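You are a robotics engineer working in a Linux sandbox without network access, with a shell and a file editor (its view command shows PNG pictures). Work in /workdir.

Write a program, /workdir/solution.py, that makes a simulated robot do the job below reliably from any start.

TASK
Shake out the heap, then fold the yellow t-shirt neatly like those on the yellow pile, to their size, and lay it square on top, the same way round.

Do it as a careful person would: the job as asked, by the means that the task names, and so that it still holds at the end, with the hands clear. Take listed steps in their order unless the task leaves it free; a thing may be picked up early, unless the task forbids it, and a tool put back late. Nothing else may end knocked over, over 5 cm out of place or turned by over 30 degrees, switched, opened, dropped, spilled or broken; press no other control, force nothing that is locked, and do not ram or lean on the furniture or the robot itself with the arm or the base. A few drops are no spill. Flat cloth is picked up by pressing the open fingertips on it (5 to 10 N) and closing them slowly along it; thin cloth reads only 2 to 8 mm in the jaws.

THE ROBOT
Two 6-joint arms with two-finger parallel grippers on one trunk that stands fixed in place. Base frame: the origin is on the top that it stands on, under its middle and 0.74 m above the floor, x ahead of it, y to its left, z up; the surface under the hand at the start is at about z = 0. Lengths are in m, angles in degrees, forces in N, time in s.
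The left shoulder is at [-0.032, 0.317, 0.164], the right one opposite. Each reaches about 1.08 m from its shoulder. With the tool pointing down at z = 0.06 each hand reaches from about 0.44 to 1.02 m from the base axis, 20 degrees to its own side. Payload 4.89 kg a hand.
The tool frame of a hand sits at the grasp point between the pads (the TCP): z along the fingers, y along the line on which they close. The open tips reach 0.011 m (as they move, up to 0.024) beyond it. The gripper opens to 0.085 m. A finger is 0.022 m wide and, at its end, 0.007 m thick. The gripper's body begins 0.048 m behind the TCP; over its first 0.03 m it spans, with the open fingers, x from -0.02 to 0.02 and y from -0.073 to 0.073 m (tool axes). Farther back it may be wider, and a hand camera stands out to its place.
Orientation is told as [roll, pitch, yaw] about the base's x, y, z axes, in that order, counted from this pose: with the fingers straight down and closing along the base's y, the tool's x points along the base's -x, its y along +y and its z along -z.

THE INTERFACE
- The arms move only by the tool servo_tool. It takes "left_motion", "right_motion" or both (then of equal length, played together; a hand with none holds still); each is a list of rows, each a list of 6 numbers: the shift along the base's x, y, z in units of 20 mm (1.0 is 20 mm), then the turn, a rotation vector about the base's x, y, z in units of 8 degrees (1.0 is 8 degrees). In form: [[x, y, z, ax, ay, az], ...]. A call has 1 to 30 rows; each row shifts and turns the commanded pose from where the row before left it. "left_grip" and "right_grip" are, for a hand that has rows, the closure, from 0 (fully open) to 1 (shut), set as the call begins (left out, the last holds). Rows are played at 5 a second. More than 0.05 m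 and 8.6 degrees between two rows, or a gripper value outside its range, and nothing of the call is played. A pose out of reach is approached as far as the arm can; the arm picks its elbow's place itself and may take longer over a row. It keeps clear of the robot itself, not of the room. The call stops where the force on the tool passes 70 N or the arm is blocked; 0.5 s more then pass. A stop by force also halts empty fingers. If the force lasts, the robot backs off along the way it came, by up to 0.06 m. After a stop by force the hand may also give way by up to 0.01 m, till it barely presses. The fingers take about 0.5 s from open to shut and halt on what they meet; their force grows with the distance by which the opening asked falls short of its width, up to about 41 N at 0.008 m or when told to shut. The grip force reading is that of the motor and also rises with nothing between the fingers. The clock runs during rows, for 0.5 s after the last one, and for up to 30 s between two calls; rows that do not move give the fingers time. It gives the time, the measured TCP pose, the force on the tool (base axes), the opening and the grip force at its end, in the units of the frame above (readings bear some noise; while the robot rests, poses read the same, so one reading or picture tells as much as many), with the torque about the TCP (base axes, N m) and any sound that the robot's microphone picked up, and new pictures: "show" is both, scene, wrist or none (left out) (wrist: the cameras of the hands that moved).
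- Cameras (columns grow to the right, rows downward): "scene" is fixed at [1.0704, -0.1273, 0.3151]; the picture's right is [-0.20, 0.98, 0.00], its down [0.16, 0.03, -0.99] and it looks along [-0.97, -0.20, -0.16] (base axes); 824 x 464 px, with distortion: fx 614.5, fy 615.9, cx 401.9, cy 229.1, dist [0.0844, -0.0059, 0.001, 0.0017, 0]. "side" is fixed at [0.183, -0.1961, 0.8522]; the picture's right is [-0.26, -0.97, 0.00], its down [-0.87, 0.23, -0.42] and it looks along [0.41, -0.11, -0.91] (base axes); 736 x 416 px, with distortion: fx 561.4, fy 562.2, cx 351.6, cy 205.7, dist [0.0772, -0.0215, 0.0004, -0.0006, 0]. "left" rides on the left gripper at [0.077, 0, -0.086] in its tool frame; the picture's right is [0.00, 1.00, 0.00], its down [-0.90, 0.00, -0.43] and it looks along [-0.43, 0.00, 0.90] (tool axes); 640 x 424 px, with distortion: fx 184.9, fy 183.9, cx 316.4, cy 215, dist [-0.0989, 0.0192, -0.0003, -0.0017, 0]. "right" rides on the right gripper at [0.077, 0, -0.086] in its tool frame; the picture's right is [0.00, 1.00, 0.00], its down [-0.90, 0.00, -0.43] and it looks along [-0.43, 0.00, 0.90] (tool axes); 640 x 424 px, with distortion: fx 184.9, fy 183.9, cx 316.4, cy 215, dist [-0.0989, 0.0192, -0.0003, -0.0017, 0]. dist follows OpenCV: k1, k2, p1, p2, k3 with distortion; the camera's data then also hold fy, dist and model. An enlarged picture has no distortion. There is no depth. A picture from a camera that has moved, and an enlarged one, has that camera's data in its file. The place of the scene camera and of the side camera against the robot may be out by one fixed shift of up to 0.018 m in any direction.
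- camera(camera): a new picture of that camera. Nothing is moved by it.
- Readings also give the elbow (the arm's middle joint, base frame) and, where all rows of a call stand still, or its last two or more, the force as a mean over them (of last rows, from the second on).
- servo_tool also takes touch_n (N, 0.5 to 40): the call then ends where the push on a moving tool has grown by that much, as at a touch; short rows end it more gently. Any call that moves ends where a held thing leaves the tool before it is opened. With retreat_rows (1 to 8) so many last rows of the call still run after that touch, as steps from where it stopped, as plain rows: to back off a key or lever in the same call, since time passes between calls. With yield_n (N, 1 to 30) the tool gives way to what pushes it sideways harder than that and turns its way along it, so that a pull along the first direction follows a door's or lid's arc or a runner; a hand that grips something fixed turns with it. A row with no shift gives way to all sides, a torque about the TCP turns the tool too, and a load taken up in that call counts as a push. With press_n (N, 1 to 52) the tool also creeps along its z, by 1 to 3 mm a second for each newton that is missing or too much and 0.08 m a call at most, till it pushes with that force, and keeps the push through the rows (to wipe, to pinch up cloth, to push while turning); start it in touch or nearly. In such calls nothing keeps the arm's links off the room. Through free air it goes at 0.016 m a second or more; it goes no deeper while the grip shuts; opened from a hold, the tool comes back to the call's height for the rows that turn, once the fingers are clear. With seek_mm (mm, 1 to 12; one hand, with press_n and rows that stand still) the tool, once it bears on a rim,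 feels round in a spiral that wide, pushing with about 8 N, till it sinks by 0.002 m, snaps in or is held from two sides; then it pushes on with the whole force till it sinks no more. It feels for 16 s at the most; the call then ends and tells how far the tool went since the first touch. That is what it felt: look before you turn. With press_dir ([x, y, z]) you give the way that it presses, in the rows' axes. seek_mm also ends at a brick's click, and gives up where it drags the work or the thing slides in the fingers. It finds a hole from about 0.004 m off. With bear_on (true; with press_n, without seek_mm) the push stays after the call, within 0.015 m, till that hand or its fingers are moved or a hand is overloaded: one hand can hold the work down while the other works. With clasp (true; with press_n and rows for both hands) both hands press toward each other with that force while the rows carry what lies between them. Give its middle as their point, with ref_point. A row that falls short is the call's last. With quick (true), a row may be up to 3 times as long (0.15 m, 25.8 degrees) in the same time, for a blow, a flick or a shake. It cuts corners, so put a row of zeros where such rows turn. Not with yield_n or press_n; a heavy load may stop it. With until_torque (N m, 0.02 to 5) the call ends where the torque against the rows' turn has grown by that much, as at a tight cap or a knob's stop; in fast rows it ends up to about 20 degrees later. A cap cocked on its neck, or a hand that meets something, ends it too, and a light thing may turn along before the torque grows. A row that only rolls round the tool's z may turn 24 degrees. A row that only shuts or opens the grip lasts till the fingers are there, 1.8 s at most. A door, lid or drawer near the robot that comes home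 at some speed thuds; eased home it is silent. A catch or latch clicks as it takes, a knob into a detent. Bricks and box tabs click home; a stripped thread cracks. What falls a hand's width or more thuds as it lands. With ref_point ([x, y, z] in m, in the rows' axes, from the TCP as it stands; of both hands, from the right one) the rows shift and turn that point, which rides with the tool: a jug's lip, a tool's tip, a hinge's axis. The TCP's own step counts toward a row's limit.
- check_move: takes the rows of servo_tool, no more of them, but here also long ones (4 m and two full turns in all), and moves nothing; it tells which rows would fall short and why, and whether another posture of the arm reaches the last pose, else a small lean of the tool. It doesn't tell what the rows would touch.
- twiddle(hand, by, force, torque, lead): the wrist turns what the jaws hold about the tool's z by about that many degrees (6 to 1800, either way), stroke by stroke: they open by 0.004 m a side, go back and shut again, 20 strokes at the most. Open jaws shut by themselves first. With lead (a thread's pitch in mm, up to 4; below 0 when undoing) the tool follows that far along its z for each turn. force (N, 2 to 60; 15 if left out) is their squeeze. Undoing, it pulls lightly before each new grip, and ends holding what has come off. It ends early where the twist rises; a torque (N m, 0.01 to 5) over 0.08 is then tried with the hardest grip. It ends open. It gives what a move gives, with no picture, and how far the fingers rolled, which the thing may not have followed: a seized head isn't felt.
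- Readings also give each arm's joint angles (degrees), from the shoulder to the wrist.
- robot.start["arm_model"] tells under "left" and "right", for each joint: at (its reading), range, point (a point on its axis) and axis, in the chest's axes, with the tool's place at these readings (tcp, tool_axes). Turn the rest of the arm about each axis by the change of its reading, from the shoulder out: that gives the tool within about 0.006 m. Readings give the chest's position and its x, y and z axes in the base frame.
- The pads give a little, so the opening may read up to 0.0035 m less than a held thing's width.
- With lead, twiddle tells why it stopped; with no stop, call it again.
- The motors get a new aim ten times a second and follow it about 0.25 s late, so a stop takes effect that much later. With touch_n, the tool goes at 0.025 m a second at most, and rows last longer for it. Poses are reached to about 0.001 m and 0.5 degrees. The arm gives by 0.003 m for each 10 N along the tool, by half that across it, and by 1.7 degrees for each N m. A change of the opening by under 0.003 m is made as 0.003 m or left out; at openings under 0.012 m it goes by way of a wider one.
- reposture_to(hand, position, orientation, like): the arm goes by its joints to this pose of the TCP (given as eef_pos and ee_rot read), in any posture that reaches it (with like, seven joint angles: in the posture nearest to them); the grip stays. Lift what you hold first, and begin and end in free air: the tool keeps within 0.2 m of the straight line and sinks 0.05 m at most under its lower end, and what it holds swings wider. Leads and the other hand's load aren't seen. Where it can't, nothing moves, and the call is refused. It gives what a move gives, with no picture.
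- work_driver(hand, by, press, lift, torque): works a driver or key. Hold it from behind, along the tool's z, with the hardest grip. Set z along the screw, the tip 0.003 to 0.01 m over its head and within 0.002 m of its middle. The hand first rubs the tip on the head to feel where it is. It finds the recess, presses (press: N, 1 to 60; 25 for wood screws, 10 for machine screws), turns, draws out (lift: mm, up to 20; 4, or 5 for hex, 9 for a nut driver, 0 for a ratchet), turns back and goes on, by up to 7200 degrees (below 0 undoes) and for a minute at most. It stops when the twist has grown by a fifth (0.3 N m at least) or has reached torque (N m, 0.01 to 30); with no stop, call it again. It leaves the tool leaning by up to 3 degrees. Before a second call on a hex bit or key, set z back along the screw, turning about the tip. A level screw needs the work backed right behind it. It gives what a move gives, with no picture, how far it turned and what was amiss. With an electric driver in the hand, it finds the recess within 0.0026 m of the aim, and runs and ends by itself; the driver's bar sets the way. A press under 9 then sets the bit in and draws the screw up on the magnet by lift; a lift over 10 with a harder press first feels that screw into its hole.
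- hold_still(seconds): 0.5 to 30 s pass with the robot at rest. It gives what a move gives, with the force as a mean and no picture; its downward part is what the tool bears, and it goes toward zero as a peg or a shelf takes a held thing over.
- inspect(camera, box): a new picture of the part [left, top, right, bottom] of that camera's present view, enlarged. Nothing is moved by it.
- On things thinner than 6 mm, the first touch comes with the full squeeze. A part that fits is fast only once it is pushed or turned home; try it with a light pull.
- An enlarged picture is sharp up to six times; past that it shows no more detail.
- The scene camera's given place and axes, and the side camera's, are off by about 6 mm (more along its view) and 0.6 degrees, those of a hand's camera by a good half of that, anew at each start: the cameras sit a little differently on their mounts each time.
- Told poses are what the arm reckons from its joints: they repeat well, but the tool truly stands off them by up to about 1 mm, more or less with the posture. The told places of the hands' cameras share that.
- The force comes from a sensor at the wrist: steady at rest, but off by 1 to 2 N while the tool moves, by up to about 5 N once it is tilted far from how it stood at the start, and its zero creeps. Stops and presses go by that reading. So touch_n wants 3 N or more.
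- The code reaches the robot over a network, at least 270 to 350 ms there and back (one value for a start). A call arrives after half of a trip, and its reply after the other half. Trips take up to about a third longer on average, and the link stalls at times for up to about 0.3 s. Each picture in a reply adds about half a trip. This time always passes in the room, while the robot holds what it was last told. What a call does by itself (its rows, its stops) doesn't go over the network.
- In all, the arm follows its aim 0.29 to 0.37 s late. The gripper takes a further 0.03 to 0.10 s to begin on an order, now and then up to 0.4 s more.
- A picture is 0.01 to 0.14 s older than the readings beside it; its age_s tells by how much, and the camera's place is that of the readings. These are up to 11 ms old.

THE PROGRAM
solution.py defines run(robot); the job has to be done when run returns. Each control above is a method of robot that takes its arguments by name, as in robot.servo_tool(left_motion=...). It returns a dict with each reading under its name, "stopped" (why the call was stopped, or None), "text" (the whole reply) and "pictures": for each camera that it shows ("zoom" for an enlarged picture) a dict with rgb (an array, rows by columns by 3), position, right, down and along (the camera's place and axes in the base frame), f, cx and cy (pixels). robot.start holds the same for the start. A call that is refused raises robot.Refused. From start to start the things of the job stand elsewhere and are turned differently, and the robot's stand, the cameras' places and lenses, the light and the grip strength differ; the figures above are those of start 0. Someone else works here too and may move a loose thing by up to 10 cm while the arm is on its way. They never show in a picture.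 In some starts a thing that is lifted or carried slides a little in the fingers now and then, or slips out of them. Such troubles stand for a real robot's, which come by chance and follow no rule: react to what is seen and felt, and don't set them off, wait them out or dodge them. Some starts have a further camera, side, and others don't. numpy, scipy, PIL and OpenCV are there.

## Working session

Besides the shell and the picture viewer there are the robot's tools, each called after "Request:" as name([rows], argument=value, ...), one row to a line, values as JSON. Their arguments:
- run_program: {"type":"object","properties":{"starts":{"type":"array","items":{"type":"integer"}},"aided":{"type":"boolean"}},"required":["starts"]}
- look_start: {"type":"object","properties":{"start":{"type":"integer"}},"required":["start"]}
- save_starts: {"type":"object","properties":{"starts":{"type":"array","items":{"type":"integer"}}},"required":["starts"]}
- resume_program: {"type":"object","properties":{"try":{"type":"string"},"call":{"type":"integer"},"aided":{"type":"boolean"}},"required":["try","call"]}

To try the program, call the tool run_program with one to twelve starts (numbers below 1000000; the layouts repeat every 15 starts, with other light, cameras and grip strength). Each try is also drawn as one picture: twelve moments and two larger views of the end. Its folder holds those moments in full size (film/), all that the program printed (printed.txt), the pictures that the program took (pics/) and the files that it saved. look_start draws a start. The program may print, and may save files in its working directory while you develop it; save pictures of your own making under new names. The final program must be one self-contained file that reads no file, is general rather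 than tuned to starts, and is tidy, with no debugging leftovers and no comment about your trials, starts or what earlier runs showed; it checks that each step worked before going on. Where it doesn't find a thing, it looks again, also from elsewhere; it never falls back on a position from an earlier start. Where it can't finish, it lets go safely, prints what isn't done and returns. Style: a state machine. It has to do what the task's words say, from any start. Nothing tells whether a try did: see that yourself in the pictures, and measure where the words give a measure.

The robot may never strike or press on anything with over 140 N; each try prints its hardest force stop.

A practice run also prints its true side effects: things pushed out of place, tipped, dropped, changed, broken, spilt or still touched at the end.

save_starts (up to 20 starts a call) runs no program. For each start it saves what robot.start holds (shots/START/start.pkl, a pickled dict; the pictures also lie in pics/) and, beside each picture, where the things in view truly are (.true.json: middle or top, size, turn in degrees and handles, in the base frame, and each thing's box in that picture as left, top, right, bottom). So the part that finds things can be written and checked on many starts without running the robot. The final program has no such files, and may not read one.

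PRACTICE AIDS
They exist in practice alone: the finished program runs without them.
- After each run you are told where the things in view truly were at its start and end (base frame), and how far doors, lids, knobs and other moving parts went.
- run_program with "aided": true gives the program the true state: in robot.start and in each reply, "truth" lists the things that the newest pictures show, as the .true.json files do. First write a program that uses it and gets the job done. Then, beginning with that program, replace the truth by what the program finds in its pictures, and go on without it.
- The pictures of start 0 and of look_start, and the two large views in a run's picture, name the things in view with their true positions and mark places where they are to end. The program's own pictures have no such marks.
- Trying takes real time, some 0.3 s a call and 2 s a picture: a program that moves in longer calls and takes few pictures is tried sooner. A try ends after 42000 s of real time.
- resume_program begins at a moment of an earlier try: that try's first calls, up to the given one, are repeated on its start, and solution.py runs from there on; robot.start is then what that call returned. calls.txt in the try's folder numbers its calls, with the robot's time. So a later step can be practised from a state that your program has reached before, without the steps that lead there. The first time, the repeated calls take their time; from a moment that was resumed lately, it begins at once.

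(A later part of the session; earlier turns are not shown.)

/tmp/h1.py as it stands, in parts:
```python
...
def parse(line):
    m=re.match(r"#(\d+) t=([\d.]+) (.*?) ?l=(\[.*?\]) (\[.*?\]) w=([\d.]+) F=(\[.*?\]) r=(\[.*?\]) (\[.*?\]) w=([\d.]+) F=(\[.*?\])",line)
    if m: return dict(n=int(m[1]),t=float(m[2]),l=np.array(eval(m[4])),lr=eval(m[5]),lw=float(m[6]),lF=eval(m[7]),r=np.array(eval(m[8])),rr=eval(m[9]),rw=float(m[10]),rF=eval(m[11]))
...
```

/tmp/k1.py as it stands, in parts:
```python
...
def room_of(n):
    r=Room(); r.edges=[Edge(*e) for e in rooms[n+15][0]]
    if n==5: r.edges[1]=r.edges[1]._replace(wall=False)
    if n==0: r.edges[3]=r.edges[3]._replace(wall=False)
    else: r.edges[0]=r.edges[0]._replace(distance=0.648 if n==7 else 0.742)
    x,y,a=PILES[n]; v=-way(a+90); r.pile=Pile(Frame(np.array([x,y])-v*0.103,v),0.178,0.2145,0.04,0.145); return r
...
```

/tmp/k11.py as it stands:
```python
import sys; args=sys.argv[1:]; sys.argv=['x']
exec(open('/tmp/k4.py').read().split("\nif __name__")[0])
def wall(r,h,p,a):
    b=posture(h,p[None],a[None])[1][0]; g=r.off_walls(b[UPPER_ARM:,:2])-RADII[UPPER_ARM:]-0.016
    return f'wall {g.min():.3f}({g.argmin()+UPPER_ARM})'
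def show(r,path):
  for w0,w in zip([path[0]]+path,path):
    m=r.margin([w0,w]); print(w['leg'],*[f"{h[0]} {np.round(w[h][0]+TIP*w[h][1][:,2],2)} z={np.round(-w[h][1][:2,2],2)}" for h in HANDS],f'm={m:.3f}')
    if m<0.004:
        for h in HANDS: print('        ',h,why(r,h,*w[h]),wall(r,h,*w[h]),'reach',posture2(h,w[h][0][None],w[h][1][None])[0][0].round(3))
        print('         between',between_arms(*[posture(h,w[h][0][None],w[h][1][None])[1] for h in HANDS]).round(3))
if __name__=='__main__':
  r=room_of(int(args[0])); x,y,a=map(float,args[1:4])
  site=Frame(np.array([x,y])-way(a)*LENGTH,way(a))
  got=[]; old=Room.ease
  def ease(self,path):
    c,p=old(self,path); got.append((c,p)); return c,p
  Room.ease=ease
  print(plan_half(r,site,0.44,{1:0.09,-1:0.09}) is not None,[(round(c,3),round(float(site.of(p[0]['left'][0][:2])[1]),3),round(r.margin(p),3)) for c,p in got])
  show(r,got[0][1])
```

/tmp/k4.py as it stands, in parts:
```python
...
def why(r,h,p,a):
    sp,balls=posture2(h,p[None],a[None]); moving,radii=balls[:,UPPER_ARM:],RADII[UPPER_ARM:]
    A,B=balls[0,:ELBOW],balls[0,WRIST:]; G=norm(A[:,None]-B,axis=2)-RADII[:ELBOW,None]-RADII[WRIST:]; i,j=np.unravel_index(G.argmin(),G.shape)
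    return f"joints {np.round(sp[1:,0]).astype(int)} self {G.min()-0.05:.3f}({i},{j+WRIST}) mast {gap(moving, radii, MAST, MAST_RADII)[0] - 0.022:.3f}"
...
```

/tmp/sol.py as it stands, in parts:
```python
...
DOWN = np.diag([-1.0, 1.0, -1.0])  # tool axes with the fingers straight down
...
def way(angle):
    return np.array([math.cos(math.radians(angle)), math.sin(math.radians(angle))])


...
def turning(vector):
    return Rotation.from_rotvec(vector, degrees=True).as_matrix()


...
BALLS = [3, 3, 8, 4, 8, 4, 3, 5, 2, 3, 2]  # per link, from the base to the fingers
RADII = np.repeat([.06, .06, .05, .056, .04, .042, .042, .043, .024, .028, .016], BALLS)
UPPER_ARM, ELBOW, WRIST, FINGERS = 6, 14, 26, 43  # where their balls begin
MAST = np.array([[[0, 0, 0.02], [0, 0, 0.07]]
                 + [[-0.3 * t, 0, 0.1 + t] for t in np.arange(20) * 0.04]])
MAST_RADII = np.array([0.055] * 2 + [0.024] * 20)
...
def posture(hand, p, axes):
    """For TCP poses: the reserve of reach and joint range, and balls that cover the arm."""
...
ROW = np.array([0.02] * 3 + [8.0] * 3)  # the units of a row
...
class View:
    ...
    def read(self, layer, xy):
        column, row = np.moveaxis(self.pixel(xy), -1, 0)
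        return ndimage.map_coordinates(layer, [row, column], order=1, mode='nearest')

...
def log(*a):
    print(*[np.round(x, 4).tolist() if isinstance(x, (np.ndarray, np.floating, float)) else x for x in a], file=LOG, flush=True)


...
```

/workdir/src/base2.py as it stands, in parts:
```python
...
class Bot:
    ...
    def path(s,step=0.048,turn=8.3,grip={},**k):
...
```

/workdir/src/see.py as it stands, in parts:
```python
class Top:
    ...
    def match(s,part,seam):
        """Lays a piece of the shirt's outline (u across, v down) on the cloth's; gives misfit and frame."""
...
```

```bash
cd /workdir; for s in 176 171 178 166 170 165 150 172; do echo "=== $s"; grep -v TRUTH runs/025_start$s/log.txt | grep -v floor | cut -c1-260 | tail -7; done; echo; grep -v TRUTH runs/025_start167/log.txt | grep -v floor | cut -c1-200 | head -120
```

```text
=== 176
#1 t=1.1  l=[0.48,0.622,0.368] [0,0,0] w=0.0853 F=[0,0,0] r=[0.48,0.041,0.264] [0,0,0] w=0.0853 F=[-1,0,0]
#2 t=3.9  l=[0.48,0.26,0.42] [0,0,0] w=0.0853 F=[0,0,0] r=[0.48,-0.26,0.421] [0,0,0] w=0.0853 F=[0,0,-1]
#3 t=6.1  l=[0.34,0.26,0.42] [0,32,0] w=0.0853 F=[0,0,0] r=[0.34,-0.26,0.42] [0,32,0] w=0.0853 F=[-2,-2,-3]
edges [(0, 0.744, True), (90, 0.552, False), (180, 0.048, False), (-90, 0.944, True)]
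#4 t=12.9  l=[0.071,-0.135,0.401] [-8,-7,40] w=0.0853 F=[0,0,0] r=[0.35,-0.68,0.28] [0,0,0] w=0.0853 F=[0,0,0]
   TEXT ['left hand out of reach, approached as far as the arm can: row 21 (row 21: the arm would meet the other arm; short by 0.043 m and 5.0 degrees)']
=== 171
#1 t=1.3  l=[0.48,0.496,0.262] [0,0,0] w=0.0852 F=[0,0,0] r=[0.48,0.044,0.367] [0,0,0] w=0.0852 F=[0,0,0]
#2 t=3.8  l=[0.48,0.26,0.42] [0,0,0] w=0.0852 F=[0,0,0] r=[0.48,-0.26,0.42] [0,0,0] w=0.0852 F=[0,0,0]
#3 t=6.1  l=[0.34,0.26,0.42] [0,32,0] w=0.0852 F=[0,-1,-1] r=[0.34,-0.26,0.42] [0,32,0] w=0.0852 F=[1,0,0]
edges [(0, 0.756, True), (90, 0.54, False), (-180, 0.04, False), (-89, 0.968, True)]
#4 t=10.6  l=[0.268,-0.081,0.384] [10,15,38] w=0.0852 F=[0,0,-1] r=[0.223,-0.71,0.303] [0,5,0] w=0.0852 F=[0,0,0]
   TEXT ['left hand out of reach, approached as far as the arm can: row 10 (row 10: the arm would meet the other arm; short by 0.027 m and 3.0 degrees)']
=== 178
#1 t=1.6  l=[0.48,0.481,0.335] [0,0,0] w=0.0851 F=[-1,0,0] r=[0.48,0.076,0.372] [0,0,0] w=0.0851 F=[0,0,1]
#2 t=3.9  l=[0.48,0.26,0.42] [0,0,0] w=0.0851 F=[0,0,0] r=[0.479,-0.26,0.42] [0,0,0] w=0.0851 F=[1,0,1]
#3 t=6.1  l=[0.34,0.26,0.421] [0,32,0] w=0.0851 F=[-1,0,-1] r=[0.34,-0.26,0.42] [0,32,0] w=0.0851 F=[2,0,1]
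edges [(0, 0.744, True), (90, 0.544, False), (180, 0.048, False), (-90, 0.952, True)]
#4 t=10.7  l=[0.266,-0.076,0.384] [10,15,38] w=0.0851 F=[-1,0,-1] r=[0.223,-0.709,0.303] [0,5,0] w=0.0851 F=[0,0,0]
   TEXT ['left hand out of reach, approached as far as the arm can: row 10 (row 10: the arm would meet the other arm; short by 0.026 m and 3.0 degrees)']
=== 166
#23 inspect
again left 0 (array([ 0.1518, -0.2235]), 0.1815, 0.2171, 161.0)
#24 t=52.6  l=[0.201,-0.141,0.44] [-4,12,44] w=0.0851 F=[0,0,1] r=[0.421,-0.098,0.279] [0,0,0] w=0.0851 F=[0,0,0]
#25 inspect
again left 45 (array([ 0.1533, -0.224 ]), 0.1801, 0.2189, 160.9)
#26 t=54.3  l=[0.201,-0.141,0.44] [-4,12,44] w=0.0851 F=[-1,0,1] r=[0.42,-0.115,0.276] [0,0,0] w=0.0851 F=[0,0,0]
   TEXT ['right hand out of reach, approached as far as the arm can: row 1 (row 1: the arm would meet the other arm; short by 0.029 m and 0.0 degrees)']
=== 170
  rehearse 0.0002
  rehearse 0.0201
chosen [0.2354, 0.0263] 3.6598
offsets {'left': array([0.00564435, 0.00298954]), 'right': array([ 3.01850423e-05, -3.99706601e-03])}
#22 t=57.0  l=[0.348,0.174,0.295] [0,0,0] w=0.085 F=[0,0,0] r=[0.2,-0.8,0.279] [0,0,0] w=0.085 F=[0,0,0]
#23 t=59.9  l=[0.122,-0.172,0.446] [0,0,0] w=0.085 F=[0,0,0] r=[0.2,-0.801,0.279] [0,0,0] w=0.085 F=[0,0,0]
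   TEXT ['left hand out of reach, approached as far as the arm can: row 10 (row 10: the arm would meet the other arm; short by 0.02 m and 0.0 degrees)']
=== 165
#8 t=17.9  l=[0.244,0.009,0.368] [4,14,-44] w=0.0851 F=[-1,0,0] r=[0.419,-0.1,0.28] [0,0,0] w=0.0851 F=[0,0,0]
#9 inspect
#10 t=20.3  l=[0.144,0.18,0.403] [-4,-13,-45] w=0.0851 F=[0,0,0] r=[0.419,-0.1,0.28] [0,0,0] w=0.0851 F=[-1,0,0]
#11 inspect
#12 t=24.0  l=[0.419,0.298,0.28] [0,0,0] w=0.0851 F=[0,0,0] r=[0.291,0.102,0.373] [11,10,48] w=0.0851 F=[0,0,0]
#13 inspect
#14 t=27.4 stopped in row 5 (right hand): the arm was blocked (upper arm on something outside); the c l=[0.419,0.124,0.281] [0,0,0] w=0.0851 F=[0,0,0] r=[0.134,0.101,0.392] [-7,-7,43] w=0.0851 F=[0,1,0]
=== 150
#8 t=15.3  l=[0.246,0.007,0.369] [4,14,-44] w=0.0853 F=[0,0,0] r=[0.419,-0.1,0.28] [0,0,0] w=0.0853 F=[0,0,0]
#9 inspect
#10 t=17.8  l=[0.146,0.178,0.404] [-3,-13,-45] w=0.0853 F=[0,0,0] r=[0.419,-0.1,0.28] [0,0,0] w=0.0853 F=[0,0,0]
#11 inspect
#12 t=20.8  l=[0.42,0.3,0.28] [0,0,0] w=0.0853 F=[0,0,1] r=[0.292,0.1,0.373] [10,10,47] w=0.0853 F=[0,0,0]
#13 inspect
#14 t=23.6 stopped in row 5 (right hand): the arm was blocked (upper arm on something outside); the c l=[0.42,0.13,0.281] [1,0,0] w=0.0853 F=[0,0,0] r=[0.13,0.099,0.393] [-7,-6,44] w=0.0853 F=[0,0,0]
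=== 172
#6 t=19.8  l=[0.084,-0.08,0.365] [-4,13,43] w=0.0852 F=[0,0,-1] r=[0.419,-0.48,0.279] [0,0,0] w=0.0852 F=[0,0,1]
   TEXT ['left hand out of reach, approached as far as the arm can: row 24 (row 24: the arm would meet the other arm; short by 0.012 m and 1.0 degrees)']
#7 inspect
#8 t=26.1  l=[0.027,-0.181,0.383] [0,0,-45] w=0.0852 F=[0,0,0] r=[0.199,-0.801,0.279] [0,0,0] w=0.0852 F=[0,0,0]
#9 inspect
#10 t=32.5  l=[0.076,-0.096,0.391] [-13,-4,-46] w=0.0852 F=[0,0,-1] r=[0.419,-0.481,0.279] [0,0,0] w=0.0852 F=[0,0,0]
#11 inspect

#1 t=2.4  l=[0.48,0.549,0.313] [0,0,0] w=0.0852 F=[0,0,0] r=[0.48,-0.282,0.272] [0,0,0] w=0.0852 F=[0,0,-1]
#2 t=4.9  l=[0.48,0.26,0.42] [0,0,0] w=0.0852 F=[0,0,0] r=[0.48,-0.259,0.42] [0,0,0] w=0.0852 F=[0,0,0]
#3 t=7.8  l=[0.34,0.26,0.421] [0,32,0] w=0.0852 F=[0,-1,0] r=[0.34,-0.26,0.42] [0,32,0] w=0.0852 F=[0,1,-1]
edges [(0, 0.744, True), (90, 0.488, False), (180, 0.04, False), (-90, 1.008, True)]
#4 t=12.2  l=[0.18,-0.14,0.368] [-4,14,44] w=0.0852 F=[0,0,0] r=[0.42,-0.099,0.279] [0,0,0] w=0.0852 F=[0,-1,0]
#5 inspect
#6 t=19.0  l=[0.084,-0.139,0.382] [-14,3,42] w=0.0852 F=[0,0,1] r=[0.351,-0.678,0.28] [0,0,0] w=0.0852 F=[0,0,-1]
#7 inspect
#8 t=25.5  l=[0.132,-0.232,0.384] [0,0,-45] w=0.0852 F=[0,0,1] r=[0.42,-0.1,0.28] [0,0,0] w=0.0852 F=[0,-1,0]
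#9 inspect
#10 t=32.1  l=[0.08,-0.144,0.404] [-4,-13,-45] w=0.0852 F=[0,0,0] r=[0.35,-0.68,0.28] [0,0,0] w=0.0852 F=[0,0,0]
#11 inspect
#12 t=39.7  l=[0.42,0.099,0.28] [0,0,0] w=0.0852 F=[0,0,0] r=[0.032,-0.224,0.4] [-10,-10,44] w=0.0852 F=[0,0,0]
#13 inspect
#14 t=42.3  l=[0.42,0.1,0.28] [0,0,0] w=0.0852 F=[0,0,0] r=[0.228,-0.22,0.374] [10,10,47] w=0.0852 F=[-1,0,-1]
#15 inspect
#16 t=46.0  l=[0.42,0.099,0.28] [0,0,0] w=0.0852 F=[0,0,0] r=[0.228,-0.232,0.374] [-11,10,-48] w=0.0852 F=[0,0,-1]
#17 inspect
#18 t=48.6  l=[0.42,0.1,0.28] [0,0,0] w=0.0852 F=[0,0,0] r=[0.033,-0.228,0.4] [10,-10,-44] w=0.0852 F=[0,0,0]
#19 inspect
print [0.0812, -0.2292, 0.0342, -0.0005, -0.0041, 0.0059, 0.0003] 28 0.0007
#20 t=51.3  l=[0.42,0.099,0.28] [0,0,0] w=0.0852 F=[0,0,0] r=[0.037,-0.226,0.385] [0,-14,0] w=0.0852 F=[-1,-1,0]
#21 inspect
pile [0.1156, -0.234] 173.6599 0.1809 0.2182 0.0342
site 0.011 [0.225, 0.046] 4
  rehearse 0.0058
  rehearse 0.0002
  rehearse 0.0002
  rehearse 0.002
  rehearse 0.0002
  rehearse 0.0578
site 0.0111 [0.226, 0.034] -6
  rehearse 0.0099
  rehearse 0.0003
  rehearse 0.0003
  rehearse 0.0023
  rehearse 0.0003
  rehearse 0.0576
chosen [0.2254, 0.0463] 3.6599
offsets {'left': array([-0.00046933, -0.00407254]), 'right': array([0.00586624, 0.00029617])}
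#22 t=74.4  l=[0.163,-0.148,0.448] [-11,6,-2] w=0.0852 F=[0,-1,0] r=[0.201,-0.798,0.281] [0,0,0] w=0.0852 F=[0,0,0]
#23 inspect
again left 0 (array([ 0.1172, -0.2334]), 0.1818, 0.2154, 173.5)
#24 t=78.0  l=[0.164,-0.152,0.44] [-3,12,44] w=0.0852 F=[0,-1,0] r=[0.201,-0.798,0.28] [0,0,0] w=0.0852 F=[0,0,0]
#25 inspect
again left 45 (array([ 0.1182, -0.2339]), 0.1793, 0.2168, 173.2)
#26 t=86.3  l=[0.492,-0.052,0.276] [0,0,0] w=0.0852 F=[0,0,0] r=[0.194,-0.164,0.424] [-10,5,-2] w=0.0852 F=[0,0,0]
#27 t=87.4  l=[0.501,-0.1,0.28] [0,0,0] w=0.0852 F=[0,0,1] r=[0.162,-0.147,0.448] [-11,6,-2] w=0.0852 F=[0,0,0]
#28 inspect
again right 0 (array([ 0.1178, -0.2328]), 0.1848, 0.2178, 173.2)
#29 t=90.9  l=[0.501,-0.1,0.28] [0,0,0] w=0.0852 F=[0,0,1] r=[0.163,-0.15,0.439] [-4,12,44] w=0.0852 F=[0,0,0]
#30 inspect
again right 45 (array([ 0.1204, -0.2341]), 0.1827, 0.2207, 173.4)
stack 0.0505 0.0027
#31 t=103.6  l=[0.403,0.128,0.17] [0,0,-86] w=0.0 F=[0,0,0] r=[0.41,0.011,0.169] [0,0,94] w=0.0 F=[0,0,0]
#32 t=104.9  l=[0.421,0.129,0.226] [0,0,-86] w=0.0 F=[0,0,0] r=[0.428,0.012,0.225] [0,0,94] w=0.0 F=[0,0,-1]
   at carry 0.0123
#33 t=106.2  l=[0.421,0.129,0.293] [0,0,-86] w=0.0 F=[0,0,0] r=[0.428,0.012,0.293] [0,0,94] w=0.0 F=[-1,0,-1]
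   at carry 0.0123
#34 t=107.7  l=[0.371,0.095,0.29] [-2,0,-87] w=0.0 F=[0,0,0] r=[0.374,-0.022,0.29] [2,0,93] w=0.0 F=[0,0,0]
   at carry 0.0112
#35 t=109.2  l=[0.319,0.061,0.288] [-4,0,-89] w=0.0 F=[0,0,1] r=[0.321,-0.055,0.288] [4,0,91] w=0.0 F=[0,0,0]
   at carry 0.0101
#36 t=110.8  l=[0.268,0.027,0.285] [-6,0,-90] w=0.0 F=[0,0,0] r=[0.261,-0.09,0.285] [-9,0,90] w=0.0 F=[-1,-1,0]
   at carry 0.023
#37 t=112.4  l=[0.216,-0.006,0.282] [-8,0,-91] w=0.0 F=[0,0,0] r=[0.207,-0.123,0.282] [-8,0,88] w=0.0 F=[-1,0,0]
   at carry 0.0229
#38 t=113.9  l=[0.165,-0.041,0.279] [-9,0,-92] w=0.0 F=[0,-1,0] r=[0.153,-0.156,0.28] [-6,0,87] w=0.0 F=[0,0,0]
   at carry 0.023
#39 t=115.5  l=[0.114,-0.074,0.276] [-11,0,-94] w=0.0 F=[0,-1,0] r=[0.1,-0.19,0.278] [-4,0,86] w=0.0 F=[0,0,0]
   at carry 0.0231
#40 t=117.0  l=[0.062,-0.109,0.274] [-13,0,-95] w=0.0 F=[0,0,0] r=[0.046,-0.223,0.275] [-2,0,85] w=0.0 F=[-1,0,0]
   at carry 0.0232
#41 t=118.5  l=[0.012,-0.143,0.271] [-15,0,-96] w=0.0 F=[0,0,1] r=[-0.008,-0.258,0.272] [0,0,84] w=0.0 F=[0,0,-1]
   at carry 0.0234
#42 t=121.2  l=[0.006,-0.135,0.212] [0,-15,-94] w=0.0 F=[0,0,0] r=[-0.008,-0.252,0.211] [0,15,86] w=0.0 F=[0,0,0]
   at lay 0.0027
#43 t=127.4  l=[0.036,-0.118,0.187] [-1,-30,-92] w=0.0 F=[1,-1,0] r=[0.021,-0.24,0.189] [0,15,86] w=0.0 F=[0,0,0]
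   at lay 0.0063
#44 t=133.6  l=[0.064,-0.106,0.164] [-1,-30,-92] w=0.0 F=[0,-1,0] r=[0.051,-0.229,0.167] [0,15,86] w=0.0 F=[0,0,0]
   at lay 0.0252
#45 t=139.9  l=[0.103,-0.116,0.134] [-13,-43,-82] w=0.0 F=[0,-2,0] r=[0.091,-0.237,0.138] [10,29,92] w=0.0 F=[0,0,0]
   at lay 0.0309
#46 t=146.1  l=[0.143,-0.13,0.108] [-23,-41,-75] w=0.0 F=[0,-2,0] r=[0.13,-0.252,0.112] [18,27,96] w=0.0 F=[0,0,0]
   at lay 0.0278
#47 t=153.5  l=[0.203,-0.167,0.083] [-46,-11,-86] w=0.0 F=[-1,-2,0] r=[0.188,-0.284,0.083] [46,11,94] w=0.0 F=[0,1,-1]
   at lay 0.0117
#48 t=160.2  l=[0.266,-0.174,0.08] [-46,-11,-86] w=0.0 F=[0,-2,0] r=[0.252,-0.291,0.08] [46,11,94] w=0.0 F=[0,1,-1]
   at leave 0.0123
#49 t=166.4  l=[0.266,-0.174,0.128] [-46,-11,-86] w=0.0 F=[-1,-2,0] r=[0.252,-0.291,0.128] [46,11,94] w=0.0 F=[1,1,-2]
   at leave 0.0123
#50 t=172.6  l=[0.224,-0.169,0.129] [-38,-12,-87] w=0.0 F=[0,-2,0] r=[0.21,-0.286,0.129] [39,12,93] w=0.0 F=[1,0,-1]
   at smooth 0.0113
#51 t=173.9  l=[0.182,-0.159,0.129] [-34,-26,-80] w=0.0 F=[0,-3,1] r=[0.172,-0.277,0.126] [50,23,104] w=0.0 F=[1,1,-1]
   at smooth 0.0111
#52 t=175.6  l=[0.182,-0.159,0.076] [-34,-26,-80] w=0.0 F=[-1,-2,0] r=[0.173,-0.277,0.072] [50,23,103] w=0.0 F=[1,1,-1]
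   at smooth 0.0111
#53 t=177.8  l=[0.215,-0.162,0.075] [-34,-26,-80] w=0.0 F=[0,-2,0] r=[0.206,-0.28,0.072] [50,23,103] w=0.0 F=[0,1,-1]
   at smooth 0.0111
#54 t=179.1  l=[0.215,-0.163,0.13] [-34,-26,-80] w=0.0 F=[-1,-2,0] r=[0.205,-0.28,0.127] [49,23,103] w=0.0 F=[0,0,-1]
   at smooth 0.0111
keys ['stopped', 'text', 'every row is in reach', 'truth', 'pictures']
#55 t=182.8  l=[0.421,0.3,0.28] [-1,0,0] w=0.0 F=[0,0,0] r=[0.42,-0.3,0.281] [0,0,0] w=0.0 F=[-1,0,-1]
```

```bash
cd /workdir; grep -h "^edges\|^print\|^pile \|^again" runs/025_start*/log.txt | cut -c1-150; cat > /tmp/q1.py <<'E'
import sys; sys.argv=['x']
exec(open('/tmp/k11.py').read().split("\nif __name__")[0])
def P(p,r): return np.array(p),Rotation.from_euler('xyz',r,degrees=True).as_matrix()@DOWN
def pair(l,r):
    A=posture('left',l[0][None],l[1][None])[1][0]; B=posture('right',r[0][None],r[1][None])[1][0]
    G=norm(A[:,None]-B,axis=2)-RADII[:,None]-RADII; i,j=np.unravel_index(G.argmin(),G.shape); print(G.min().round(3),i,j,A[i].round(3),B[j].round(3))
pair(P([0.071,-0.135,0.401],[-8,-7,40]),P([0.35,-0.68,0.28],[0,0,0]))
pair(P([0.268,-0.081,0.384],[10,15,38]),P([0.223,-0.71,0.303],[0,5,0]))
pair(P([0.201,-0.141,0.44],[-4,12,44]),P([0.42,-0.115,0.276],[0,0,0]))
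pair(P([0.122,-0.172,0.446],[0,0,0]),P([0.2,-0.801,0.279],[0,0,0]))
pair(P([0.084,-0.08,0.365],[-4,13,43]),P([0.419,-0.48,0.279],[0,0,0]))
r=room_of(0)
for p,a in (P([0.134,0.101,0.392],[-7,-7,43]),P([0.13,0.099,0.393],[-7,-6,44])):
    print(wall(r,'right',p,a),why(r,'right',p,a)); b=posture('right',p[None],a[None])[1][0]; print(b[6:18].round(3), (b[6:18,:2]@way(-135)).round(3))
print(np.cumsum(BALLS))
E
python /tmp/q1.py
```

```text
edges [(46, 0.392, False), (136, 0.696, True), (-135, 0.428, True), (-44, 0.808, False)]
edges [(0, 0.64, True), (90, 0.544, False), (180, 0.152, False), (-90, 0.928, True)]
edges [(46, 0.392, False), (136, 0.696, True), (-135, 0.412, True), (-44, 0.796, False)]
edges [(0, 0.744, True), (90, 0.48, False), (-180, 0.04, False), (-89, 1.016, True)]
print [0.1177, -0.2119, 0.0337, 0.0, -0.0001, 0.0072, -0.0001] 28 0.0009
pile [0.1527, -0.2236] 161.565 0.1796 0.2144 0.0337
again left 0 (array([ 0.1518, -0.2235]), 0.1815, 0.2171, 161.0)
again left 45 (array([ 0.1533, -0.224 ]), 0.1801, 0.2189, 160.9)
edges [(0, 0.744, True), (90, 0.488, False), (180, 0.04, False), (-90, 1.008, True)]
print [0.0812, -0.2292, 0.0342, -0.0005, -0.0041, 0.0059, 0.0003] 28 0.0007
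pile [0.1156, -0.234] 173.6599 0.1809 0.2182 0.0342
again left 0 (array([ 0.1172, -0.2334]), 0.1818, 0.2154, 173.5)
again left 45 (array([ 0.1182, -0.2339]), 0.1793, 0.2168, 173.2)
again right 0 (array([ 0.1178, -0.2328]), 0.1848, 0.2178, 173.2)
again right 45 (array([ 0.1204, -0.2341]), 0.1827, 0.2207, 173.4)
edges [(0, 0.748, True), (90, 0.536, False), (-180, 0.052, False), (-89, 0.944, True)]
print [0.0819, -0.1849, 0.0328, 0.0056, 0.003, 0.0, -0.004] 28 0.0014
pile [0.1169, -0.1902] 173.6598 0.1771 0.2129 0.0328
edges [(0, 0.756, True), (90, 0.54, False), (-180, 0.04, False), (-89, 0.968, True)]
edges [(0, 0.648, True), (90, 0.552, False), (180, 0.156, False), (-90, 0.956, True)]
edges [(0, 0.744, True), (90, 0.552, False), (180, 0.048, False), (-90, 0.944, True)]
edges [(0, 0.744, True), (90, 0.544, False), (180, 0.048, False), (-90, 0.952, True)]
0.045 42 12 [ 0.082 -0.16   0.465] [ 0.132 -0.262  0.513]
0.046 39 17 [ 0.236 -0.127  0.495] [ 0.176 -0.223  0.551]
0.019 42 30 [ 0.232 -0.154  0.501] [ 0.319 -0.159  0.518]
0.045 36 15 [ 0.122 -0.172  0.575] [ 0.099 -0.314  0.576]
0.052 39 12 [ 0.038 -0.114  0.475] [ 0.02  -0.235  0.504]
wall 0.032(6) joints [ 88  78 142  56 136 379] self 0.240(13,30) mast 0.102
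[[-0.071 -0.376  0.164]
 [-0.07  -0.374  0.225]
 [-0.07  -0.372  0.285]
 [-0.069 -0.37   0.346]
 [-0.068 -0.368  0.407]
 [-0.067 -0.366  0.467]
 [-0.067 -0.363  0.528]
 [-0.066 -0.361  0.589]
 [ 0.076 -0.409  0.589]
 [ 0.026 -0.392  0.589]
 [-0.024 -0.375  0.589]
 [-0.074 -0.358  0.589]] [0.316 0.314 0.312 0.31  0.308 0.306 0.304 0.302 0.235 0.259 0.282 0.306]
wall 0.031(6) joints [ 88  78 141  56 137 379] self 0.240(13,30) mast 0.100
[[-0.071 -0.377  0.164]
 [-0.07  -0.375  0.225]
 [-0.07  -0.372  0.285]
 [-0.069 -0.37   0.346]
 [-0.068 -0.368  0.407]
 [-0.067 -0.366  0.467]
 [-0.067 -0.363  0.528]
 [-0.066 -0.361  0.589]
 [ 0.077 -0.408  0.589]
 [ 0.026 -0.392  0.589]
 [-0.024 -0.375  0.589]
 [-0.074 -0.358  0.589]] [0.317 0.315 0.312 0.31  0.308 0.306 0.304 0.302 0.235 0.258 0.282 0.306]
[ 3  6 14 18 26 30 33 38 40 43 45]
```

View /workdir/runs/025_start165/film.png

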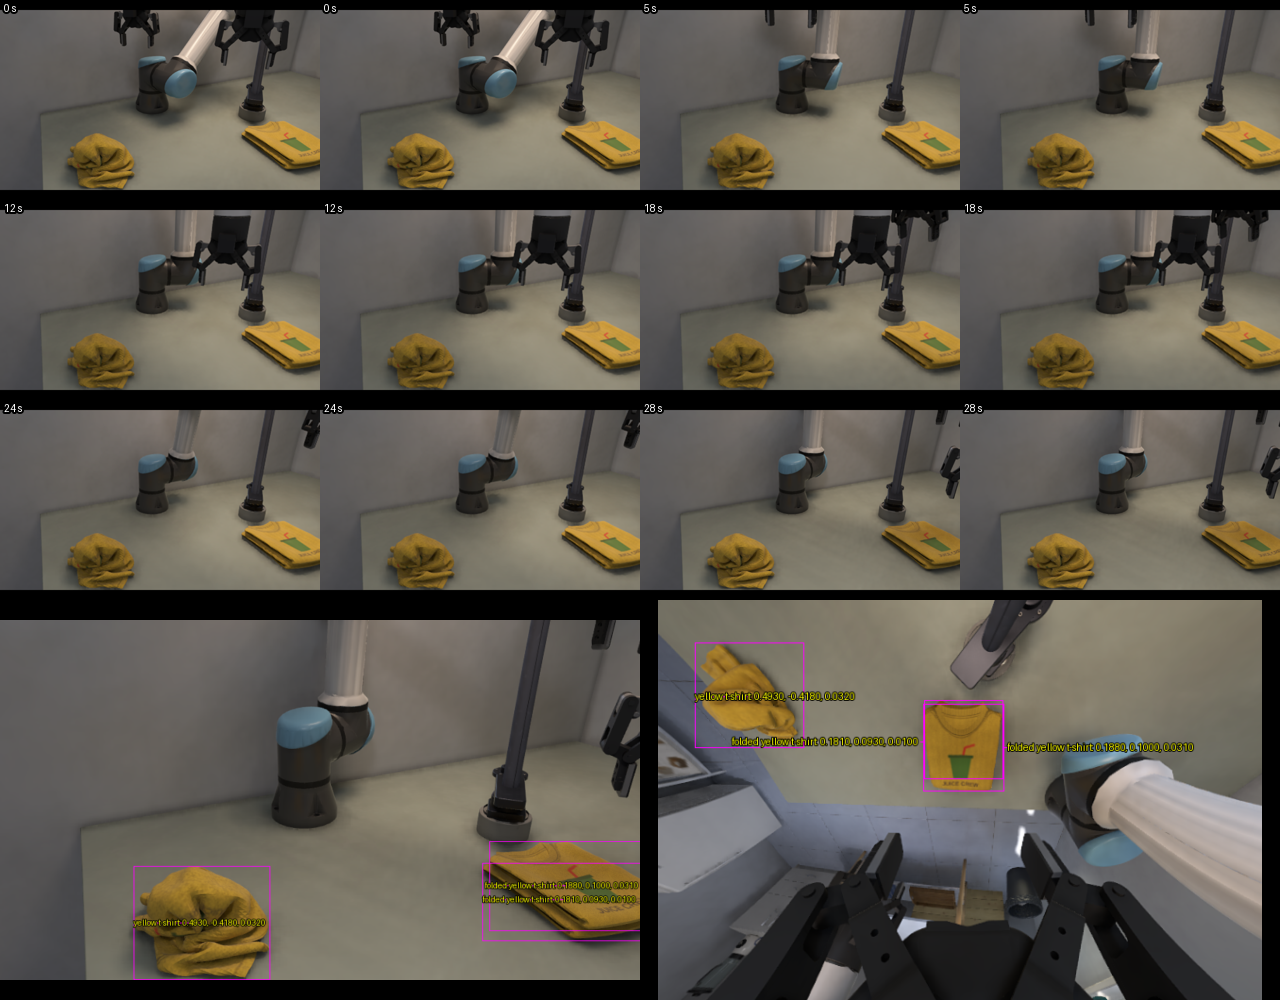

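```bash
cd /workdir; ls runs/025_start167; cat > /tmp/q2.py <<'E'
import sys; sys.argv=['x']
exec(open('/tmp/k11.py').read().split("\nif __name__")[0])
import ast
sys.path.insert(0,'/tmp'); from h1 import parse
def P(p,r): return np.array(p),Rotation.from_euler('xyz',r,degrees=True).as_matrix()@DOWN
NAMES=np.repeat('base shoulder upper elbow fore w1 w2 body cam jaws tips'.split(),BALLS)
def gaps(w):
    A=posture('left',w['left'][0][None],w['left'][1][None])[1][0]; B=posture('right',w['right'][0][None],w['right'][1][None])[1][0]
    return norm(A[:,None]-B,axis=2)-RADII[:,None]-RADII,{'left':A,'right':B}
Q=[]
for aim,hand,row,text in pickle.load(open('runs/025_start167/cal.pkl','rb')): Q.append((aim,hand,row,text))
for l in open('runs/011_start14/log.txt'):
    m=re.match(r'(left|right) (\[.*?\]) (\[.*?\]) (.*)',l)
    if m: Q.append(({'left':(np.array([0.4,0.3,0.4]),DOWN),'right':(np.array([0.4,-0.3,0.4]),DOWN)},m[1],np.array(eval(m[3]))*ROW,m[4]))
ok=[];bad=[]
for aim,hand,row,text in Q:
    m=re.search(r'\(row (\d+): ([^;]*);',text); k=int(m[1]) if m else 31
    f=lambda i:{**aim,hand:(aim[hand][0]+i*row[:3],turning(i*row[3:])@aim[hand][1])}
    ok+=[f(i) for i in range(k-1,0,-3)]
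    if m: bad.append((hand,m[2],f(k-1),f(k)))
for f in glob.glob('runs/02[1-5]_start*/log.txt'):
    for l in open(f):
        c=parse(l)
        if c: ok.append({'left':P(c['l'],c['lr']),'right':P(c['r'],c['rr'])})
pickle.dump((ok,bad),open('/tmp/cal_all.pkl','wb'))
best={}
for w in ok:
    G,b=gaps(w)
    for i,j in zip(*np.nonzero(G<0.06)):
        k=tuple(sorted((NAMES[i],NAMES[j]))); best[k]=min(best.get(k,1),G[i,j])
print('OK between',sorted((round(float(v),3),'-'.join(k)) for k,v in best.items()))
for hand,why_,w0,w1 in bad:
    G,b=gaps(w1); i,j=np.unravel_index(G.argmin(),G.shape); G0,b0=gaps(w0)
    if 'other' in why_: print('other',NAMES[i],NAMES[j],G0.min().round(3),G.min().round(3))
for hand,why_,w0,w1 in bad:
    if 'body' in why_ or 'itself' in why_:
        o=[]
        for w in (w0,w1):
            b=gaps(w)[1][hand]; M=(norm(b[:,None]-MAST[0],axis=2)-RADII[:,None]-MAST_RADII).min(1); M[:6]=1
            S=norm(b[:ELBOW,None]-b[WRIST:],axis=2)-RADII[:ELBOW,None]-RADII[WRIST:]; i,j=np.unravel_index(S.argmin(),S.shape)
            o.append(f'mast {NAMES[M.argmin()]} {M.min():.3f}' if M.min()<S.min()-0.02 else f'self {NAMES[i]}-{NAMES[j+WRIST]} {S.min():.3f}')
        print('body',*o)
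    elif 'other' not in why_: print(why_,why(room_of(2),hand,*w1[hand]))
best={}
for w in ok:
    for hand,b in gaps(w)[1].items():
        M=(norm(b[:,None]-MAST[0],axis=2)-RADII[:,None]-MAST_RADII).min(1)
        for i in range(6,45): k='mast-'+NAMES[i]; best[k]=min(best.get(k,1),M[i])
        S=norm(b[:ELBOW,None]-b[WRIST:],axis=2)-RADII[:ELBOW,None]-RADII[WRIST:]
        for i,j in zip(*np.nonzero(S<0.08)): k=NAMES[i]+'-'+NAMES[j+WRIST]; best[k]=min(best.get(k,1),S[i,j])
print('OK',sorted((round(float(v),3),str(k)) for k,v in best.items() if v<0.07))
E
python /tmp/q2.py | cut -c1-1200
```

```text
cal.pkl
calls.txt
film
film.png
log.txt
pics
printed.txt
solution.py
OK between [(-0.068, 'w2-w2'), (-0.058, 'body-w1'), (-0.058, 'body-w2'), (-0.055, 'body-body'), (-0.055, 'w1-w2'), (-0.035, 'jaws-jaws'), (-0.034, 'body-jaws'), (-0.003, 'cam-w2'), (-0.002, 'cam-jaws'), (-0.0, 'body-cam'), (-0.0, 'tips-tips'), (0.003, 'jaws-w2'), (0.003, 'w1-w1'), (0.004, 'body-tips'), (0.004, 'tips-w2'), (0.005, 'tips-w1'), (0.018, 'cam-tips'), (0.018, 'jaws-tips'), (0.022, 'cam-shoulder'), (0.028, 'cam-cam'), (0.028, 'jaws-w1'), (0.029, 'body-elbow'), (0.032, 'elbow-w2'), (0.033, 'jaws-shoulder'), (0.034, 'jaws-upper'), (0.036, 'body-fore'), (0.038, 'fore-w2'), (0.039, 'body-upper'), (0.042, 'cam-upper'), (0.043, 'upper-w2'), (0.046, 'cam-elbow'), (0.046, 'elbow-jaws'), (0.047, 'fore-w1'), (0.047, 'upper-w1'), (0.051, 'cam-fore'), (0.051, 'shoulder-tips'), (0.052, 'elbow-w1'), (0.052, 'tips-upper'), (0.055, 'body-shoulder')]
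other body cam 0.006 -0.012
other body body 0.01 0.008
other w2 jaws 0.004 -0.015
other cam shoulder 0.022 0.001
other jaws w2 0.008 -0.005
other jaws body 0.015 -0.003
other jaws body -0.001 -0.017
other body w2 -0.006 -0.02
other cam w2 -0.0 -0.015
other jaws w2 0.003 -0.018
other cam jaws -0.002 -0.013
other body w2 -0.007 -0.024
other jaws body -0.035 -0.047
body self shoulder-jaws 0.054 self shoulder-jaws 0.046
joint 3 at its end (1 is at the shoulder) joints [125 160  90  63 132 624] self 0.200(13,39) mast 0.172
body mast jaws 0.013 mast jaws -0.007
body mast jaws -0.007 mast jaws -0.024
body self shoulder-jaws 0.042 self shoulder-jaws 0.025
body mast w2 0.020 mast w2 0.009
body self shoulder-jaws 0.048 self shoulder-jaws 0.023
the arm can't take that pose from this posture joints [115  23 120  38  61 -19] self -0.013(5,44) mast -0.014
body mast jaws 0.025 mast jaws 0.008
body mast jaws 0.032 mast tips 0.023
body self shoulder-cam 0.016 self shoulder-cam 0.008
body mast tips 0.008 mast jaws -0.005
joint 3 at its end (1 is at the shoulder) joints [122 160 110  52 128 595] self 0.252(13,30) mast 0.168
body self shoulder-tips 0.028 self shoulder-tips 0.016
joint 3 at its end (1 is at the shoulder) joints [118 160  97  46  59 703] self 0.232(13,40) mast 0.148
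body mast elbow 0.033 mast elbow -0.009
body self shoulder-tips 0.050 self shoulder-tips 0.031
joint 3 at its end (1 is at the shoulder) joints [123 160  88  60 128 573] self 0.209(13,39) mast 0.169
body self shoulder-jaws 0.045 self shoulder-jaws 0.029
body mast jaws 0.023 mast w2 0.012
body self shoulder-cam 0.033 self shoulder-cam 0.025
body mast cam -0.003 mast cam -0.016
body mast elbow 0.018 mast elbow 0.004
body mast w1 0.003 mast w1 -0.014
body mast jaws 0.018 mast jaws 0.011
body mast elbow 0.018 mast elbow -0.050
joint 3 at its end (1 is at the shoulder) joints [121 160 105  61 141 662] self 0.234(13,39) mast 0.159
body self shoulder-tips 0.061 self shoulder-tips 0.047
body self shoulder-tips 0.037 self shoulder-cam 0.029
body mast cam 0.000 mast cam -0.017
body mast cam -0.000 mast cam -0.016
joint 3 at its end (1 is at the shoulder) joints [117 160  94  58 159 599] self 0.195(13,39) mast 0.155
body self shoulder-tips 0.031 self shoulder-tips 0.018
body mast tips -0.018 mast tips -0.032
body self shoulder-cam 0.017 self shoulder-cam 0.013
body mast jaws 0.023 mast jaws 0.015
joint 3 at its end (1 is at the shoulder) joints [112 160  91  59 141 651] self 0.208(13,39) mast 0.133
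OK [(-0.042, 'mast-w2'), (-0.038, 'mast-w1'), (-0.025, 'mast-cam'), (-0.023, 'mast-body'), (-0.018, 'mast-tips'), (-0.012, 'upper-tips'), (-0.01, 'shoulder-tips'), (-0.007, 'mast-jaws'), (0.0, 'mast-elbow'), (0.009, 'mast-upper'), (0.016, 'shoulder-cam'), (0.02, 'shoulder-jaws'), (0.028, 'upper-jaws'), (0.03, 'upper-cam'), (0.042, 'base-w1'), (0.042, 'shoulder-body'), (0.046, 'upper-body'), (0.047, 'upper-w2'), (0.048, 'base-cam'), (0.049, 'base-tips'), (0.053, 'shoulder-w2'), (0.055, 'base-jaws'), (0.056, 'upper-w1'), (0.06, 'shoulder-w1'), (0.069, 'base-body')]
```

```bash
cd /workdir; ls; wc -l prog/*.py; cat tools/build.py; ls runs | tail -15
```

```text
log.txt
pics
prog
prog_v1
prog_v2
runs
shots
solution.py
src
start0
tools
view
  113 prog/a_geo.py
  291 prog/b_room.py
  164 prog/c_arms.py
  392 prog/d_see.py
  219 prog/e_plans.py
  277 prog/f_job.py
   54 prog/z_dev.py
   36 prog/z_exp.py
 1546 total
import sys,re
dev='dev' in sys.argv
parts=[open(f'/workdir/prog/{n}.py').read().rstrip('\n') for n in ('a_geo','b_room','c_arms','d_see','e_plans','f_job') if __import__('os').path.exists(f'/workdir/prog/{n}.py')]
s='\n\n\n'.join(parts)+'\n'
if dev: s+=open('/workdir/prog/z_dev.py').read()+(open('/workdir/prog/z_exp.py').read() if 'exp' in sys.argv else '')
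else: s=''.join(l for l in s.splitlines(True) if not re.match(r'\s*log(_call)?\(',l))
open(sys.argv[sys.argv.index('-o')+1] if '-o' in sys.argv else '/workdir/solution.py','w').write(s)
024_start172
024_start174
024_start176
024_start178
024_start179
025_start150
025_start157
025_start165
025_start166
025_start167
025_start170
025_start171
025_start172
025_start176
025_start178
```

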